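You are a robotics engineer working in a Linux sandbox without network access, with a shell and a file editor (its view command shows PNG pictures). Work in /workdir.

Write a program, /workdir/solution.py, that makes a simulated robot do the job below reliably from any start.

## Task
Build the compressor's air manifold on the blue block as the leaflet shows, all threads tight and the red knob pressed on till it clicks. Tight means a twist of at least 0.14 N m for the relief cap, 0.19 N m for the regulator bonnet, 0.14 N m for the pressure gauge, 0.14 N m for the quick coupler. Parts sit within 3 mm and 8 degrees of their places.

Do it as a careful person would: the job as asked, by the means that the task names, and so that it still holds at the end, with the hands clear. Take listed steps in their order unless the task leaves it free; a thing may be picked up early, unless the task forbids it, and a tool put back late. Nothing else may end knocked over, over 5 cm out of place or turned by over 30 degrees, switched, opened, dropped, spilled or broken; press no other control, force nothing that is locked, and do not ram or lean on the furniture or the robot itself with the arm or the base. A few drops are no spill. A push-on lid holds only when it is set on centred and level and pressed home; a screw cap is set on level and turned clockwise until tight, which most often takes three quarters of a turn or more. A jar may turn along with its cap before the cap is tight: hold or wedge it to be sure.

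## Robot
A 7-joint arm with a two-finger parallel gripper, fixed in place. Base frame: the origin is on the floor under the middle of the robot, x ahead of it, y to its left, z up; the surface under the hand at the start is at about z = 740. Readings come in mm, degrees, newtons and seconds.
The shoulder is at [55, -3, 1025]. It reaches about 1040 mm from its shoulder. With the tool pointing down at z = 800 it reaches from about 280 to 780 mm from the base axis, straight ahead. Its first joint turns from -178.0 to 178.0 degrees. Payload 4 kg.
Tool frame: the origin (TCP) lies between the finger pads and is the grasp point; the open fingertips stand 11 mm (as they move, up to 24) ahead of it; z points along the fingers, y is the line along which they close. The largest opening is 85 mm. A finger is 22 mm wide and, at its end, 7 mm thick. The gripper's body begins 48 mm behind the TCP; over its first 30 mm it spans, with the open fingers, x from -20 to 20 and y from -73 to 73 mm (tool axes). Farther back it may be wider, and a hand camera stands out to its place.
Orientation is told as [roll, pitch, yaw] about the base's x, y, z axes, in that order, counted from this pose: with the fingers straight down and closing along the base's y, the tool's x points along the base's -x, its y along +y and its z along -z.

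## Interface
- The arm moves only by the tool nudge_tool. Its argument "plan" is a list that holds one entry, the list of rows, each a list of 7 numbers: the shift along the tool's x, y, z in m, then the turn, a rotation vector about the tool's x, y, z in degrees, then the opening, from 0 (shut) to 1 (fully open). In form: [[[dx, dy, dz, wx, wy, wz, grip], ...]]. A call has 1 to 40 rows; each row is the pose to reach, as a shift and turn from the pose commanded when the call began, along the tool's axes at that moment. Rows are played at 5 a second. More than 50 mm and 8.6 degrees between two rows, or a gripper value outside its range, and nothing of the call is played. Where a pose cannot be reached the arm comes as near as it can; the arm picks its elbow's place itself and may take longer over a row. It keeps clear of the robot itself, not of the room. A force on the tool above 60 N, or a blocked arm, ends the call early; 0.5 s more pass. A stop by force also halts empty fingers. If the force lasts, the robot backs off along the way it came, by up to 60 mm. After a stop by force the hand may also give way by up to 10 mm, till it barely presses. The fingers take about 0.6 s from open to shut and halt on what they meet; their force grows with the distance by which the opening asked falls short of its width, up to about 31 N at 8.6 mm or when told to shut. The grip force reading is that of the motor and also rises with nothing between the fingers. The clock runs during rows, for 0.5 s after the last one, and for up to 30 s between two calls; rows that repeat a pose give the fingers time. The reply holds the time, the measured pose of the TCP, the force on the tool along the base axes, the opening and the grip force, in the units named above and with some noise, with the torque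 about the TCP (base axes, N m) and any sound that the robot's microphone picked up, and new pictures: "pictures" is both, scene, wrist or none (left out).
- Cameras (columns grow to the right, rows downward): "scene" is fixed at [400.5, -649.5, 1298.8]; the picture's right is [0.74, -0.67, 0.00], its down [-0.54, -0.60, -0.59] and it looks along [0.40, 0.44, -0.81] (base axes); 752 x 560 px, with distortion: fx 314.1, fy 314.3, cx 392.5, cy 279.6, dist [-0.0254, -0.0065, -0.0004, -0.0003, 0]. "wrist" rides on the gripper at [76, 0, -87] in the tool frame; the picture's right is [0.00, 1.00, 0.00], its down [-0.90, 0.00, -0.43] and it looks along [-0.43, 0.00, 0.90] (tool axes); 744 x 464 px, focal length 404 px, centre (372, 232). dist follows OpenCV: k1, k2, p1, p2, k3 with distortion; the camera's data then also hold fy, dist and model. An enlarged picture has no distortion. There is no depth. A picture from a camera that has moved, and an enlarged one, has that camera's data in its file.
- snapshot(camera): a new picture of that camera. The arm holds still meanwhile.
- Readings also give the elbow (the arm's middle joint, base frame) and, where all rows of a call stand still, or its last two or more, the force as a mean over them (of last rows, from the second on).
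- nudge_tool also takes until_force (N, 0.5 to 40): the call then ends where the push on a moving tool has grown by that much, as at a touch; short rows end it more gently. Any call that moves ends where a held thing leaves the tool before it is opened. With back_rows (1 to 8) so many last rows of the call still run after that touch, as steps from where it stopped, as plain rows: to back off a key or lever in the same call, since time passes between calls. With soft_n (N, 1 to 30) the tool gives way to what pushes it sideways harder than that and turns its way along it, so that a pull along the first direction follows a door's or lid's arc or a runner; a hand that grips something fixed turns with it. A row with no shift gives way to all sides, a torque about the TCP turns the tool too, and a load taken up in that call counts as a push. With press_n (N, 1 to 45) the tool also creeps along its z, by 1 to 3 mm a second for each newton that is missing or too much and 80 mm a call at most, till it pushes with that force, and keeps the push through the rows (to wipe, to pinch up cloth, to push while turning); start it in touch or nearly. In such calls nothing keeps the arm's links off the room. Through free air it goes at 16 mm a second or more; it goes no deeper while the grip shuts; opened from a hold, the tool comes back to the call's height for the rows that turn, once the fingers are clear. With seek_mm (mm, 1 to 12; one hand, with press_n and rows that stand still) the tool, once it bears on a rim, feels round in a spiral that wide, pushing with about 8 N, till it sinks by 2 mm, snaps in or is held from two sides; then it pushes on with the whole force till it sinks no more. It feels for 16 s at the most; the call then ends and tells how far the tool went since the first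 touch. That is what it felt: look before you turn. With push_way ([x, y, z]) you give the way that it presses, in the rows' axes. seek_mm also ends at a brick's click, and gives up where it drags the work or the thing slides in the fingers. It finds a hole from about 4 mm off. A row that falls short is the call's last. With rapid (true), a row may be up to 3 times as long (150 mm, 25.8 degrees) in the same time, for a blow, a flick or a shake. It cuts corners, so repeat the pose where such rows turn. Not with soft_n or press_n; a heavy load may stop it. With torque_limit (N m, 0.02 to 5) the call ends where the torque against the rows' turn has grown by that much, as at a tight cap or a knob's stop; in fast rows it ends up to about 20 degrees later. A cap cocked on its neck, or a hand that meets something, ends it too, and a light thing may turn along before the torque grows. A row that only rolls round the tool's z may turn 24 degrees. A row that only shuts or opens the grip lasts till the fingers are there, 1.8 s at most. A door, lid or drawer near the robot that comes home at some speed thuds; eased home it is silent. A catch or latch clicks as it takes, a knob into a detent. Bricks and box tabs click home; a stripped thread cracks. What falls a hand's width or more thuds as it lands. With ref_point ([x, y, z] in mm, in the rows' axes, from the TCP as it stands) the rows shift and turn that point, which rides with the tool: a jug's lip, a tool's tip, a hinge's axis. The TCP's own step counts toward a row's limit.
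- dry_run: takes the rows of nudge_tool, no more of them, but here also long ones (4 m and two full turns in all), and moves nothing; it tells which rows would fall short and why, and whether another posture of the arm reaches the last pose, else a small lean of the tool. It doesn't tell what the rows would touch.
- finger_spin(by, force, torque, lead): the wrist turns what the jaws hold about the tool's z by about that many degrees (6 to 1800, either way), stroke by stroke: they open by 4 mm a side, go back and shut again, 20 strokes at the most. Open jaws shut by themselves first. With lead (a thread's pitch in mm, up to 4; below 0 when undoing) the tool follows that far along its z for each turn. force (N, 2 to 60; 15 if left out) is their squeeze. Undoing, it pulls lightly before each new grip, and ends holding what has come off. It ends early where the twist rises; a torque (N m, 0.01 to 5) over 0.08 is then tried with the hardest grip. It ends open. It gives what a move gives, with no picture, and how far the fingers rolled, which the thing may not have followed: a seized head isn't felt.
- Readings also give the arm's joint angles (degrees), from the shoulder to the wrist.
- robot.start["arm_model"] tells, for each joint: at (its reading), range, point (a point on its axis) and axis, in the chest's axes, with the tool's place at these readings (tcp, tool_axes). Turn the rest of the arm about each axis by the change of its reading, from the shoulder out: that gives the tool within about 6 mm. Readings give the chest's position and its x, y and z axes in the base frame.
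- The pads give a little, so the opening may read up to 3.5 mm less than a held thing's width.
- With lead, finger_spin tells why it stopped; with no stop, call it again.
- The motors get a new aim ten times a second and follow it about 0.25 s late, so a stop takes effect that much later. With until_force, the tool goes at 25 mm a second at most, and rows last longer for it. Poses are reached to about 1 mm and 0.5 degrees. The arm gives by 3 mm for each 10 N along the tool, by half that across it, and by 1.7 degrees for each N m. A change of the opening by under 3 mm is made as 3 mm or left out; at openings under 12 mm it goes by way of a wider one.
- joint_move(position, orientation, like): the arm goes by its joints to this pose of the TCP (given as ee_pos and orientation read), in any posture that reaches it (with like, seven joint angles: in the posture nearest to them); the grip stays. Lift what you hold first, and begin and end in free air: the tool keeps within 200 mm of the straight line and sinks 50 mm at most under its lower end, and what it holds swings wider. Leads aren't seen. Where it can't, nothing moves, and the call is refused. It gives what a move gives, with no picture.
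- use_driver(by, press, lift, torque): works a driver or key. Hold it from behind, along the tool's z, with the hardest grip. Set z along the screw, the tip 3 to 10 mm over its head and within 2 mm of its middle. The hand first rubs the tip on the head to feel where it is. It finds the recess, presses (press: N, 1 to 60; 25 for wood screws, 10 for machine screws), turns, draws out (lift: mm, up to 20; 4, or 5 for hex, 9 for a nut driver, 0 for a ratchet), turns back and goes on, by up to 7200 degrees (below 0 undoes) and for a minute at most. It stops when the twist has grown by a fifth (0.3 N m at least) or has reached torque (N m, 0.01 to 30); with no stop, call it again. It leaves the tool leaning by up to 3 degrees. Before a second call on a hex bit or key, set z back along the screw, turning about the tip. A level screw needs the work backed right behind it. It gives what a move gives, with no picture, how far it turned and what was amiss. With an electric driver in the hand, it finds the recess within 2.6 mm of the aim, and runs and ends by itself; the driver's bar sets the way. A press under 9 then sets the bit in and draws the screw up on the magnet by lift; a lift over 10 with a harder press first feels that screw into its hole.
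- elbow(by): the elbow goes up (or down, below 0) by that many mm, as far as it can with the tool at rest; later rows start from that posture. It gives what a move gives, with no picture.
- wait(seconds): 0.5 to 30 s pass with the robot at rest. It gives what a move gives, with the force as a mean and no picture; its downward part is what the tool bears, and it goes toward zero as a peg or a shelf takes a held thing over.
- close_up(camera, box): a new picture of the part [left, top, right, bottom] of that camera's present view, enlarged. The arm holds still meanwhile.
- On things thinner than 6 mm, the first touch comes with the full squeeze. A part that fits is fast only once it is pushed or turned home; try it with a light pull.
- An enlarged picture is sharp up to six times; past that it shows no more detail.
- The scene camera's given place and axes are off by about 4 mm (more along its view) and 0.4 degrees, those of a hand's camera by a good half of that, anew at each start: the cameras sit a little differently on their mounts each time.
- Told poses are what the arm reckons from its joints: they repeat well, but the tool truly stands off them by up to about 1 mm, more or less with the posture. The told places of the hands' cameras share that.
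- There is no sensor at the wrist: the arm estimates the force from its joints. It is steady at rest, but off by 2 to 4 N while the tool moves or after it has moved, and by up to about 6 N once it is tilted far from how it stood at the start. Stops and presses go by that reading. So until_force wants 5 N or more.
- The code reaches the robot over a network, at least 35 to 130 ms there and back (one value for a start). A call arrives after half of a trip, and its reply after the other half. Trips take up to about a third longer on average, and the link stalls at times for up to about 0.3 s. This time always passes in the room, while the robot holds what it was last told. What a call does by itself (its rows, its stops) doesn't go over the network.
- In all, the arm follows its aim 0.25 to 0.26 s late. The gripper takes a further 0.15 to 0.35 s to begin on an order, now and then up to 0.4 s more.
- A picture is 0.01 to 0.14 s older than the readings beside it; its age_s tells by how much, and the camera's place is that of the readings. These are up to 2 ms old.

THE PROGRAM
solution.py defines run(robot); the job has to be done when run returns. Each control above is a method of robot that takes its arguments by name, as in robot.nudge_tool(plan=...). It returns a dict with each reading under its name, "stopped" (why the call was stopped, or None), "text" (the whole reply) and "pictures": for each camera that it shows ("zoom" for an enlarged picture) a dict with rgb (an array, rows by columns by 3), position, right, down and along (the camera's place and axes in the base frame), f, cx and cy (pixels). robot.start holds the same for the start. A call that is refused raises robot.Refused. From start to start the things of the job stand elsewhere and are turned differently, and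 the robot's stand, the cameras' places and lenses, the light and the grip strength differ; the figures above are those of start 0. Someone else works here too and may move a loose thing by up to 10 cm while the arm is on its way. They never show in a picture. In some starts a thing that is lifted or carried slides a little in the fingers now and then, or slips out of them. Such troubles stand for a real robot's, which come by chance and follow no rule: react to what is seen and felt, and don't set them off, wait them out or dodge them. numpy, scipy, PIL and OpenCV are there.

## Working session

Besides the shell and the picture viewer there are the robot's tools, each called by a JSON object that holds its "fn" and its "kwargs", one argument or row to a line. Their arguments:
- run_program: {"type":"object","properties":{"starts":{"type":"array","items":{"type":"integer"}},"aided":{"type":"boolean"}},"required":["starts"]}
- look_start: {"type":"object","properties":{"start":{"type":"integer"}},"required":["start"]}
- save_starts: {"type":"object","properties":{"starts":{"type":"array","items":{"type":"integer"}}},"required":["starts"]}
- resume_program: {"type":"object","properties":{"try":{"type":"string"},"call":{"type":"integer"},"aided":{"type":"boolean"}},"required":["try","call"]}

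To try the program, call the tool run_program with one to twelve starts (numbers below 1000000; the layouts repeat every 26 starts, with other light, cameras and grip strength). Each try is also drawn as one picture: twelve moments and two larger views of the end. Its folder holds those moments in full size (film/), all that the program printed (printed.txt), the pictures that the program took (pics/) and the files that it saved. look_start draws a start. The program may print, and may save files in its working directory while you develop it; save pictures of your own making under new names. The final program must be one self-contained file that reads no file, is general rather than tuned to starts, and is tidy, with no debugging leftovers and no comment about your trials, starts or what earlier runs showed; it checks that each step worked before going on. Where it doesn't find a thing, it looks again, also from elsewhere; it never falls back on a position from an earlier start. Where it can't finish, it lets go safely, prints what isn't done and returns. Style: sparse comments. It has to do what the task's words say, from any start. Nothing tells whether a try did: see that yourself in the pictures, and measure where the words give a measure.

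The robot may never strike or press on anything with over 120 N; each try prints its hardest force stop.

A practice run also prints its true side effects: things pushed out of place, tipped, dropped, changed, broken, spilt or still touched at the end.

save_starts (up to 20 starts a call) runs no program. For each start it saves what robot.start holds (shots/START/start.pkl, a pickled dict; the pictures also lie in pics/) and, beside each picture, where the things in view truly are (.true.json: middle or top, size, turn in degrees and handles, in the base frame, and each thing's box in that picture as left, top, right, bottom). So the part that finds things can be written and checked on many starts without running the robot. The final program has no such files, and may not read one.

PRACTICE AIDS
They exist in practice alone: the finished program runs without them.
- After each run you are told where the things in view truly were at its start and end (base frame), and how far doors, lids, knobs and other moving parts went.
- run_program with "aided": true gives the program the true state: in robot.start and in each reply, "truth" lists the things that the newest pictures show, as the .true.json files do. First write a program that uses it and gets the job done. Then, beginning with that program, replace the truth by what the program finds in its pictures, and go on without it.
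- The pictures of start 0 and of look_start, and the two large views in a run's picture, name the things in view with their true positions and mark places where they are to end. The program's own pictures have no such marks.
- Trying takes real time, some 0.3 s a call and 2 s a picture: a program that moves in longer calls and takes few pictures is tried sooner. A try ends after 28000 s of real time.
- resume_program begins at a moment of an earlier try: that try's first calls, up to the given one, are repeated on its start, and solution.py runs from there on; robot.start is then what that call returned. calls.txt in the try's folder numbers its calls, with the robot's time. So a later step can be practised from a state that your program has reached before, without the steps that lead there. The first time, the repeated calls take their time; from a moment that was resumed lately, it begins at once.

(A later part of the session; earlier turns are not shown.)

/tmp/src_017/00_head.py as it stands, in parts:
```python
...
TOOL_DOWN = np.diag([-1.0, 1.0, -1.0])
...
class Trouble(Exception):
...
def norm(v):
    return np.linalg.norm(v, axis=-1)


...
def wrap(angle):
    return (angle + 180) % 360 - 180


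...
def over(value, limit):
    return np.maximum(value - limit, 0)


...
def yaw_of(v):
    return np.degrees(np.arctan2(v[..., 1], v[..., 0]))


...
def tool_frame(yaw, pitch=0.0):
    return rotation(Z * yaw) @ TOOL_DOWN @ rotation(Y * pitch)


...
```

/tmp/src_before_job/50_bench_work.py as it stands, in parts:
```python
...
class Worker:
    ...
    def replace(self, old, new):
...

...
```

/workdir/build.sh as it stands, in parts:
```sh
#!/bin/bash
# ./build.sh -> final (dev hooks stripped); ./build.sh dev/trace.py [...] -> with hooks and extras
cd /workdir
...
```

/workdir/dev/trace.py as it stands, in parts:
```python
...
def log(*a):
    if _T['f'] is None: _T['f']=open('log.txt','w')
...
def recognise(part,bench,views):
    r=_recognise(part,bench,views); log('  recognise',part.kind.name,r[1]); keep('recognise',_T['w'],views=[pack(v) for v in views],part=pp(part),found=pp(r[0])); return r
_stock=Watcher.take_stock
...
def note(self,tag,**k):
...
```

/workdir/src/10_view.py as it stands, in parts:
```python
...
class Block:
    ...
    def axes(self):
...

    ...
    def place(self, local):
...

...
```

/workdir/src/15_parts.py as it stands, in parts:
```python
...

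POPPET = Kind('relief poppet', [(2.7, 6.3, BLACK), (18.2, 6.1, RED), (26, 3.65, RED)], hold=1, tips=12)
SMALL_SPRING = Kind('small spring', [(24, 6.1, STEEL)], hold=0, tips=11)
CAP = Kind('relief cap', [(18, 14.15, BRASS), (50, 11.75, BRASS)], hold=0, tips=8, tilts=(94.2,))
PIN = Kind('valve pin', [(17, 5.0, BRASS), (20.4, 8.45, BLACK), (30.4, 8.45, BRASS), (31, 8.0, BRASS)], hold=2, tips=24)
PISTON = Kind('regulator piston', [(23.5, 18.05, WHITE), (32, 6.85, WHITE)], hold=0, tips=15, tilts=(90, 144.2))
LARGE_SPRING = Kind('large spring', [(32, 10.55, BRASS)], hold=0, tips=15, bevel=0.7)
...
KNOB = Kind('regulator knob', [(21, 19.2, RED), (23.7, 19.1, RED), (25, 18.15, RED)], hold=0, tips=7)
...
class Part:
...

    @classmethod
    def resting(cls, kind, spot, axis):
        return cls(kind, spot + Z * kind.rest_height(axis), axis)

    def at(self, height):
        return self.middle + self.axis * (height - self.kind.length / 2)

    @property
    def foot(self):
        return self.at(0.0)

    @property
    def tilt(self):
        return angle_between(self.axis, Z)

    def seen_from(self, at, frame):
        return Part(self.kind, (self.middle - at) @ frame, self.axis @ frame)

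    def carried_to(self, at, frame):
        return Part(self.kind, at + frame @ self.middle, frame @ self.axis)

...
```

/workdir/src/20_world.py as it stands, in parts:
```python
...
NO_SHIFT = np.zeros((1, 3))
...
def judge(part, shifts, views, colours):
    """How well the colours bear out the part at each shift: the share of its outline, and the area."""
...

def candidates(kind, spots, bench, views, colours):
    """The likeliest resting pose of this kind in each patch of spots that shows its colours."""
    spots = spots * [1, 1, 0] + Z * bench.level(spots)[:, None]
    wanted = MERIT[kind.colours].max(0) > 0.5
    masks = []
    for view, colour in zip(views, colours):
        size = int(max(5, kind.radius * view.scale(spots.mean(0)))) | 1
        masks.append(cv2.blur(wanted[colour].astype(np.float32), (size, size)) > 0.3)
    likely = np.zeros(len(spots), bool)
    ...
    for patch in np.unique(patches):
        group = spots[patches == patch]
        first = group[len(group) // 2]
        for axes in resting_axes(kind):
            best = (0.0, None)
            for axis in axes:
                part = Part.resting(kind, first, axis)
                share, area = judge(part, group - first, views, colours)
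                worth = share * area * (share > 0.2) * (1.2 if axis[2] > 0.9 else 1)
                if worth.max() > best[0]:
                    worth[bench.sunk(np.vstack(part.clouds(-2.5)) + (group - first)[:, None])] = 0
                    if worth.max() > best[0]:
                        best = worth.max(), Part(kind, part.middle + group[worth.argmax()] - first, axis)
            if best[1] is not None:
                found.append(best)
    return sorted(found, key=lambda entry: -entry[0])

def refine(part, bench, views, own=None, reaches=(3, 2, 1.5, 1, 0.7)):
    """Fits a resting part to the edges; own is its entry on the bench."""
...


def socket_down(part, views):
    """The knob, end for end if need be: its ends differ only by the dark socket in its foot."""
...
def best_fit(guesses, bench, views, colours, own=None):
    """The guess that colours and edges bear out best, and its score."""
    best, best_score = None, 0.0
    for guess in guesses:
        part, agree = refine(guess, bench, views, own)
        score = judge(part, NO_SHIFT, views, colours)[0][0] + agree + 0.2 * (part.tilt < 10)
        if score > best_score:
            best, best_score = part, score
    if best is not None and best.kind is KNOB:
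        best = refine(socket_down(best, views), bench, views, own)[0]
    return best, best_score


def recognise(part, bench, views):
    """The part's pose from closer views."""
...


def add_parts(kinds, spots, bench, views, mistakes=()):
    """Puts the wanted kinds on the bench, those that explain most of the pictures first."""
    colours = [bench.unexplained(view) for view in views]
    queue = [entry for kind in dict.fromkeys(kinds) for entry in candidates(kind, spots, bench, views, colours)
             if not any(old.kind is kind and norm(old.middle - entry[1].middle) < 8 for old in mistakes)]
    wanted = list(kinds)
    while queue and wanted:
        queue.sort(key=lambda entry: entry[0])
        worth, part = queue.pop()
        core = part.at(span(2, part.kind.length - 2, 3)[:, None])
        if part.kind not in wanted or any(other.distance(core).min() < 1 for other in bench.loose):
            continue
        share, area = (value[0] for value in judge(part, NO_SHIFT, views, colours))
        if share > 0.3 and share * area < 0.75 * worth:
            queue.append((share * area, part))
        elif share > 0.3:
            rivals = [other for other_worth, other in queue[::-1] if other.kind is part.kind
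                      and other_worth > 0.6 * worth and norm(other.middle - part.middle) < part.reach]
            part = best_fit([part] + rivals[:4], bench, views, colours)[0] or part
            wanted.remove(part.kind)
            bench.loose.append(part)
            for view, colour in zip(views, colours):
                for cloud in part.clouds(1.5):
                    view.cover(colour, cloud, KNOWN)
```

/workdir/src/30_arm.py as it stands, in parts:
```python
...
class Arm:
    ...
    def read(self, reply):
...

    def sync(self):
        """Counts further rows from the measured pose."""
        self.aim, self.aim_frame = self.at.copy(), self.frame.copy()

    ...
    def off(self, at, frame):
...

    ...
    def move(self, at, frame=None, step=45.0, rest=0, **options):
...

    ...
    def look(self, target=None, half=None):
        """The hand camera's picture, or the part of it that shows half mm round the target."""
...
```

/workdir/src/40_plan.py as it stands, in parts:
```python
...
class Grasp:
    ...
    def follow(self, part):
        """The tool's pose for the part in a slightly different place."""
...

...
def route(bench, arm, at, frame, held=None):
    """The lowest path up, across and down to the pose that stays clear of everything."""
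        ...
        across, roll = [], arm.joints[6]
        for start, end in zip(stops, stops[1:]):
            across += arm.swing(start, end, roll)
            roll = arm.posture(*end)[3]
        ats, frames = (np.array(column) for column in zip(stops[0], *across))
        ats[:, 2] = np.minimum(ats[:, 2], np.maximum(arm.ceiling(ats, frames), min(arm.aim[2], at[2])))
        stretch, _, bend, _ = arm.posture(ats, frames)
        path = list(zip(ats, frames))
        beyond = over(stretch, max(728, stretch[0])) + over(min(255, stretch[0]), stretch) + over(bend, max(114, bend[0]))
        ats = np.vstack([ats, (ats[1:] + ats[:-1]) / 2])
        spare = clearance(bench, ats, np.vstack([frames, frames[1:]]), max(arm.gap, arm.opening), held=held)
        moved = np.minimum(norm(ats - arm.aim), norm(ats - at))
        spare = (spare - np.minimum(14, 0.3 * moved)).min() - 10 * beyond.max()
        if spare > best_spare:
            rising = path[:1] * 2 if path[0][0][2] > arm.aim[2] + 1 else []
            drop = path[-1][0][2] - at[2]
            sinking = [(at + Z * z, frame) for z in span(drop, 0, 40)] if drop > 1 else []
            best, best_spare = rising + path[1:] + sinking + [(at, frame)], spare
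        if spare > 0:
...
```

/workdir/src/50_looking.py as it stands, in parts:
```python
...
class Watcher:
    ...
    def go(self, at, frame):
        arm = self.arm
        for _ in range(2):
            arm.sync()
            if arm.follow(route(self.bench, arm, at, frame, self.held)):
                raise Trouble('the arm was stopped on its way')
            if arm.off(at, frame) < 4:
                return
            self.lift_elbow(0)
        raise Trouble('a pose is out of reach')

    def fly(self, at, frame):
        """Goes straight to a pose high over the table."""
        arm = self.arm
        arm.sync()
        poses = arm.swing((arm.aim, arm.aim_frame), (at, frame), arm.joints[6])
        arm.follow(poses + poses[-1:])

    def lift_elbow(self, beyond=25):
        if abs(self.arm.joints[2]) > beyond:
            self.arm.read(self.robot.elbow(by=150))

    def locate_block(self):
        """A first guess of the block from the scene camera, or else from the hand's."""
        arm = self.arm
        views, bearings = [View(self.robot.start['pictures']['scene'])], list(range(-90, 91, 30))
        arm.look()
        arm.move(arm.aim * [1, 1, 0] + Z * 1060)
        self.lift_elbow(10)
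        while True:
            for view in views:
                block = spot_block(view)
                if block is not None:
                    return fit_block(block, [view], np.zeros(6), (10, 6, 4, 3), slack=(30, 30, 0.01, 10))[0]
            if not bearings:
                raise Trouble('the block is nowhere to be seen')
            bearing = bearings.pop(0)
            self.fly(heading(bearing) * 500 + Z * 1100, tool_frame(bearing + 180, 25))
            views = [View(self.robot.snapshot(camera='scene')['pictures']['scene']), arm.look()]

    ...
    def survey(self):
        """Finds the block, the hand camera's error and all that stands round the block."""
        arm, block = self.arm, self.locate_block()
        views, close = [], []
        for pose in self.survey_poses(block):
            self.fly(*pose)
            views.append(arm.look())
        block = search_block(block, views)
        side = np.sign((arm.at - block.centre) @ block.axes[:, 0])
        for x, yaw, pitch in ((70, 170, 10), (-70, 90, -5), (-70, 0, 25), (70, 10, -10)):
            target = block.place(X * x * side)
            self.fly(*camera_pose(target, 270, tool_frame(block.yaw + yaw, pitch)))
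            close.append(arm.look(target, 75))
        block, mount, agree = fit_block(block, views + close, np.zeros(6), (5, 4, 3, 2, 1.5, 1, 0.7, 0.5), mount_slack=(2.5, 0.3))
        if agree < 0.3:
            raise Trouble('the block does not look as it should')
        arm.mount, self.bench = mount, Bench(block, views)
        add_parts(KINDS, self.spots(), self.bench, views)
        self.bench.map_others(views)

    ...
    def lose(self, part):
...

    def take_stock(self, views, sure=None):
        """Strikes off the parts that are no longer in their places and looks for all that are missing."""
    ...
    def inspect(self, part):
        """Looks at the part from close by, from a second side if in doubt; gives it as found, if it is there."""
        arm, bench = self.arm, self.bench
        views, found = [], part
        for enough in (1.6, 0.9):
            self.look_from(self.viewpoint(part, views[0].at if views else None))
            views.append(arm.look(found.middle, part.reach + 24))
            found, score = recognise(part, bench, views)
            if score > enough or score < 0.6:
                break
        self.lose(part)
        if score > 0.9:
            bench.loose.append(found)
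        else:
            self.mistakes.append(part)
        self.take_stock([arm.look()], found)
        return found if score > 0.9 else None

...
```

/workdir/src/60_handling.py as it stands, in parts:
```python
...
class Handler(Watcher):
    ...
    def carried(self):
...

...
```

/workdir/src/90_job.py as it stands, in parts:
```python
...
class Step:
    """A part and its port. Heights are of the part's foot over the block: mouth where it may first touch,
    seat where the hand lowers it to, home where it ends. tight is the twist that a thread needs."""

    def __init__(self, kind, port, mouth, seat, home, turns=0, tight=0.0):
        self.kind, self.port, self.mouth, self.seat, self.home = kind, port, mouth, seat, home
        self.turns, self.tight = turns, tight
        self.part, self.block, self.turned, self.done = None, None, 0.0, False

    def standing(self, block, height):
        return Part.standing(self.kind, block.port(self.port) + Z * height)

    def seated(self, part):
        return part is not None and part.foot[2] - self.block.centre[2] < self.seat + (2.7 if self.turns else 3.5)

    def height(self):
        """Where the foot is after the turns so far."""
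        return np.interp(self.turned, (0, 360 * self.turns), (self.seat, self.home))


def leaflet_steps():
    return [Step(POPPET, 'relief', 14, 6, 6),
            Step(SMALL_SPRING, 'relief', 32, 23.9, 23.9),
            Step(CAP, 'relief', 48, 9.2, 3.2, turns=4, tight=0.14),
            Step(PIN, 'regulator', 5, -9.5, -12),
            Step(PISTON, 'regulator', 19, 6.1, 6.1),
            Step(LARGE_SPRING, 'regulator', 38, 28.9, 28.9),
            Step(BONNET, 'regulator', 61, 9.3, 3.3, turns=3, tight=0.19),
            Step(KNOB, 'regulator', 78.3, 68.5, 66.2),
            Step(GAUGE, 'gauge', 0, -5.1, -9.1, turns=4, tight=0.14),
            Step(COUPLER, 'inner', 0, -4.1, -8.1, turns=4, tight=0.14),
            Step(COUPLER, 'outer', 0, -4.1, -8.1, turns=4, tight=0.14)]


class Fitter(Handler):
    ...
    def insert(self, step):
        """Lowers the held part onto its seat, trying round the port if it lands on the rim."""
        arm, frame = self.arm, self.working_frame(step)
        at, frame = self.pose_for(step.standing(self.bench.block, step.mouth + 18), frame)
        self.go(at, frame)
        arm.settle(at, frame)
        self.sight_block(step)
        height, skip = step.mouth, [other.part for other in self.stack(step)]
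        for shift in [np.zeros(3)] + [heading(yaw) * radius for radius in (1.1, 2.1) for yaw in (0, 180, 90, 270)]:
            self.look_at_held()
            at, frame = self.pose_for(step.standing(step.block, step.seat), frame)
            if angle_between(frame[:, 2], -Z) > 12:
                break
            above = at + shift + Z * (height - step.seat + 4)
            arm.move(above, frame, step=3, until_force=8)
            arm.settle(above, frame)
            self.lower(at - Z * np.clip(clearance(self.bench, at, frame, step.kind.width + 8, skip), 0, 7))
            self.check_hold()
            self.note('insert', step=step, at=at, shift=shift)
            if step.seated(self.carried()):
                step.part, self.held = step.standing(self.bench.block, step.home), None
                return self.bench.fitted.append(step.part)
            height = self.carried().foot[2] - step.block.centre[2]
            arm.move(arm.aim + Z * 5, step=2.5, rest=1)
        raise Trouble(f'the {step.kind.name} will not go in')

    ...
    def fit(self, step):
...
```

```bash
cd /workdir && python3 - <<'E'
def sub(f,a,b,n=1):
    s=open(f).read(); assert s.count(a)>=1,(f,a); open(f,'w').write(s.replace(a,b,n))
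W='src/20_world.py'
sub(W,'''def candidates(kind, spots, bench, views, colours):''','''def favour(part, bench):
    """Upright parts are likelier than others, springs on their rack most of all, and parts far out the least."""
    upright = part.tilt < 10
    racked = upright and part.kind in (SMALL_SPRING, LARGE_SPRING) and part.foot[2] > bench.table + 10
    far = abs((part.middle - bench.block.centre) @ bench.block.axes[:, 0]) > 410
    return 1 + 0.2 * upright + 0.8 * racked - 0.5 * far


def candidates(kind, spots, bench, views, colours):''')
sub(W,"worth = share * area * (share > 0.2) * (1.2 if axis[2] > 0.9 else 1)","worth = share * area * (share > 0.2) * favour(part, bench)")
sub(W,'''    """The guess that colours and edges bear out best, and its score."""
    best, best_score = None, 0.0
    for guess in guesses:
        part, agree = refine(guess, bench, views, own)
        score = judge(part, NO_SHIFT, views, colours)[0][0] + agree + 0.2 * (part.tilt < 10)
        if score > best_score:
            best, best_score = part, score
    if best is not None and best.kind is KNOB:
        best = refine(socket_down(best, views), bench, views, own)[0]
    return best, best_score''','''    """The guess that colours and edges bear out best, its score and the share of its edges that agree."""
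    fits = []
    for guess in guesses:
        part, agree = refine(guess, bench, views, own)
        fits.append((part, judge(part, NO_SHIFT, views, colours)[0][0] + agree + 0.2 * (part.tilt < 10), agree))
    part, score, agree = max(fits, key=lambda fit: fit[1])
    if part.kind is KNOB:
        part = refine(socket_down(part, views), bench, views, own)[0]
    return part, score, agree''')
sub(W,'''if not any(old.kind is kind and norm(old.middle - entry[1].middle) < 8 for old in mistakes)]''','''if not any(old.kind is kind and norm(old.middle - entry[1].middle) < radius for old, radius in mistakes)]''')
sub(W,'''        if share > 0.3 and share * area < 0.75 * worth:
            queue.append((share * area, part))''','''        if share > 0.3 and share * area * favour(part, bench) < 0.75 * worth:
            queue.append((share * area * favour(part, bench), part))''')
sub(W,"views, colours)[0] or part\n","views, colours)[0]\n")
L='src/50_looking.py'
sub(L,'''            found, score = recognise(part, bench, views)
            if score > enough or score < 0.6:
                break
        self.lose(part)
        if score > 0.9:
            bench.loose.append(found)
        else:
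            self.mistakes.append(part)
        self.take_stock([arm.look()], found)
        return found if score > 0.9 else None''','''            found, score, agree = recognise(part, bench, views)
            if score > enough or score < 0.6:
                break
        self.lose(part)
        if score > 0.9 and agree > 0.45:
            bench.loose.append(found)
        else:
            self.mistakes.append((part, 35 if score > 0.9 else 8))
            found = None
        self.take_stock([arm.look()], found)
        return found''')
sub(L,'''        arm = self.arm
        for _ in range(2):
            arm.sync()
            if arm.follow(route(self.bench, arm, at, frame, self.held)):
                raise Trouble('the arm was stopped on its way')
            if arm.off(at, frame) < 4:
                return
            self.lift_elbow(0)
        raise Trouble('a pose is out of reach')
''','''        arm = self.arm
        for last_try in (False, False, True):
            if arm.flipped or last_try:
                self.unwind(self.bench.block.place([0, 170, 230]))
            arm.sync()
            if arm.follow(route(self.bench, arm, at, frame, self.held)):
                raise Trouble('the arm was stopped on its way')
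            if arm.off(at, frame) < 4 and (last_try or not arm.flipped):
                return
            self.lift_elbow(0)
        raise Trouble('a pose is out of reach')

    def unwind(self, at):
        """Goes up and across to this place, high over the table, and takes the arm's usual posture there."""
        arm = self.arm
        arm.sync()
        arm.follow([(arm.aim * [1, 1, 0] + Z * at[2], arm.aim_frame), (at, arm.aim_frame)])
        bearing = float(yaw_of(at - arm.shoulder))
        orientation = Rotation.from_matrix(tool_frame(bearing + 180) @ TOOL_DOWN).as_euler('xyz', degrees=True)
        try:
            arm.read(self.robot.joint_move(position=at.tolist(), orientation=orientation.tolist(), like=[bearing, 20, 0, 90, 0, 70, 0]))
        except self.robot.Refused:
            self.lift_elbow(0)
        self.note('unwind', joints=arm.joints.round(), at=arm.at - at)
''')
sub(L,'''        arm.move(arm.aim * [1, 1, 0] + Z * 1060)
        self.lift_elbow(10)
''','''        arm.move(arm.aim * [1, 1, 0] + Z * 1060)
        if abs(wrap(arm.joints[0] - yaw_of(arm.at))) > 90 or arm.flipped:
            self.unwind(arm.aim)
        self.lift_elbow(10)
''')
sub(L,"        if agree < 0.3:\n","        self.note('block', agree=agree)\n        if agree < 0.3:\n")
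sub('src/30_arm.py','''    def sync(self):''','''    @property
    def flipped(self):
        """Whether the wrist is bent the wrong way, which leaves it little range."""
        return self.joints[5] < 0

    def sync(self):''')
sub('src/40_plan.py','''        beyond = over(stretch, max(728, stretch[0])) + over(min(255, stretch[0]), stretch) + over(bend, max(114, bend[0]))
''','''        beyond = over(stretch, max(728, stretch[0])) + over(min(255, stretch[0]), stretch)
        beyond += over(bend, max(114, bend[0])) + over(min(18, bend[0], bend[-1]), bend) / 20
''')
P='src/15_parts.py'
sub(P,"hold=1, tips=12)","hold=1, tips=10)")
sub(P,"hold=0, tips=8, tilts=(94.2,)","hold=0, tips=5, tilts=(94.2,)")
sub(P,"hold=2, tips=24)","hold=2, tips=19)")
sub(P,"hold=0, tips=15, tilts=(90, 144.2)","hold=0, tips=11, tilts=(90, 144.2)")
J='src/90_job.py'
sub(J,'''    seat where the hand lowers it to, home where it ends. tight is the twist that a thread needs."""''','''    seat where the hand lowers it to, home where it ends. tight is the twist that a thread needs."""''')
sub(J,'''    def seated(self, part):
        return part is not None and part.foot[2] - self.block.centre[2] < self.seat + (2.7 if self.turns else 3.5)
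''','''    def seated(self, part, in_hand=False):
        """Whether the part is low enough; one that drops home by its weight has to be there once it is let go."""
        height = self.home if self.kind is PIN and not in_hand else self.seat
        return part is not None and part.foot[2] - self.block.centre[2] < height + (2.7 if self.turns else 3.5)
''')
sub(J,"Step(PIN, 'regulator', 5, -9.5, -12)","Step(PIN, 'regulator', 5, -4, -12)")
sub(J,"if step.seated(self.carried()):","if step.seated(self.carried(), in_hand=True):")
sub('dev/trace.py',"log('  recognise',part.kind.name,r[1])","log('  recognise',part.kind.name,r[1],r[2])")
E
sed -n '/def insert/,/def take_hold/p' src/90_job.py; ./build.sh dev/trace.py
```

```text
    def insert(self, step):
        """Lowers the held part onto its seat, trying round the port if it lands on the rim."""
        arm, frame = self.arm, self.working_frame(step)
        at, frame = self.pose_for(step.standing(self.bench.block, step.mouth + 18), frame)
        self.go(at, frame)
        arm.settle(at, frame)
        self.sight_block(step)
        height, skip = step.mouth, [other.part for other in self.stack(step)]
        for shift in [np.zeros(3)] + [heading(yaw) * radius for radius in (1.1, 2.1) for yaw in (0, 180, 90, 270)]:
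            self.look_at_held()
            at, frame = self.pose_for(step.standing(step.block, step.seat), frame)
            if angle_between(frame[:, 2], -Z) > 12:
                break
            above = at + shift + Z * (height - step.seat + 4)
            arm.move(above, frame, step=3, until_force=8)
            arm.settle(above, frame)
            self.lower(at - Z * np.clip(clearance(self.bench, at, frame, step.kind.width + 8, skip), 0, 7))
            self.check_hold()
            self.note('insert', step=step, at=at, shift=shift)
            if step.seated(self.carried(), in_hand=True):
                step.part, self.held = step.standing(self.bench.block, step.home), None
                return self.bench.fitted.append(step.part)
            height = self.carried().foot[2] - step.block.centre[2]
            arm.move(arm.aim + Z * 5, step=2.5, rest=1)
        raise Trouble(f'the {step.kind.name} will not go in')

    def take_hold(self, step):
1944 solution.py
```

```bash
cd /workdir && ls && cat build.sh && wc -l src/*.py solution.py
```

```text
__pycache__
build.sh
dev
pics
runs
shots
show_truth.py
solution.py
src
start0
#!/bin/bash
# ./build.sh -> final (dev hooks stripped); ./build.sh dev/trace.py [...] -> with hooks and extras
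cd /workdir
if [ -n "$1" ]; then cat src/*.py "$@" > solution.py
else cat src/*.py | python3 -c "
import sys,re
s=sys.stdin.read()
s=s.replace('    def note(self, *a, **k):\n        pass\n\n','')
s=re.sub(r'(?m)^ *self\.note\(.*\n','',s)
sys.stdout.write(s)" > solution.py; fi
python3 -m py_compile solution.py && wc -l solution.py && (python3 -m pyflakes solution.py 2>/dev/null; true)
    97 src/00_head.py
    55 src/05_hand.py
   228 src/10_view.py
   146 src/15_parts.py
   323 src/20_world.py
   148 src/30_arm.py
   185 src/40_plan.py
   200 src/50_looking.py
   163 src/60_handling.py
   305 src/90_job.py
  1944 solution.py
  3794 total
```

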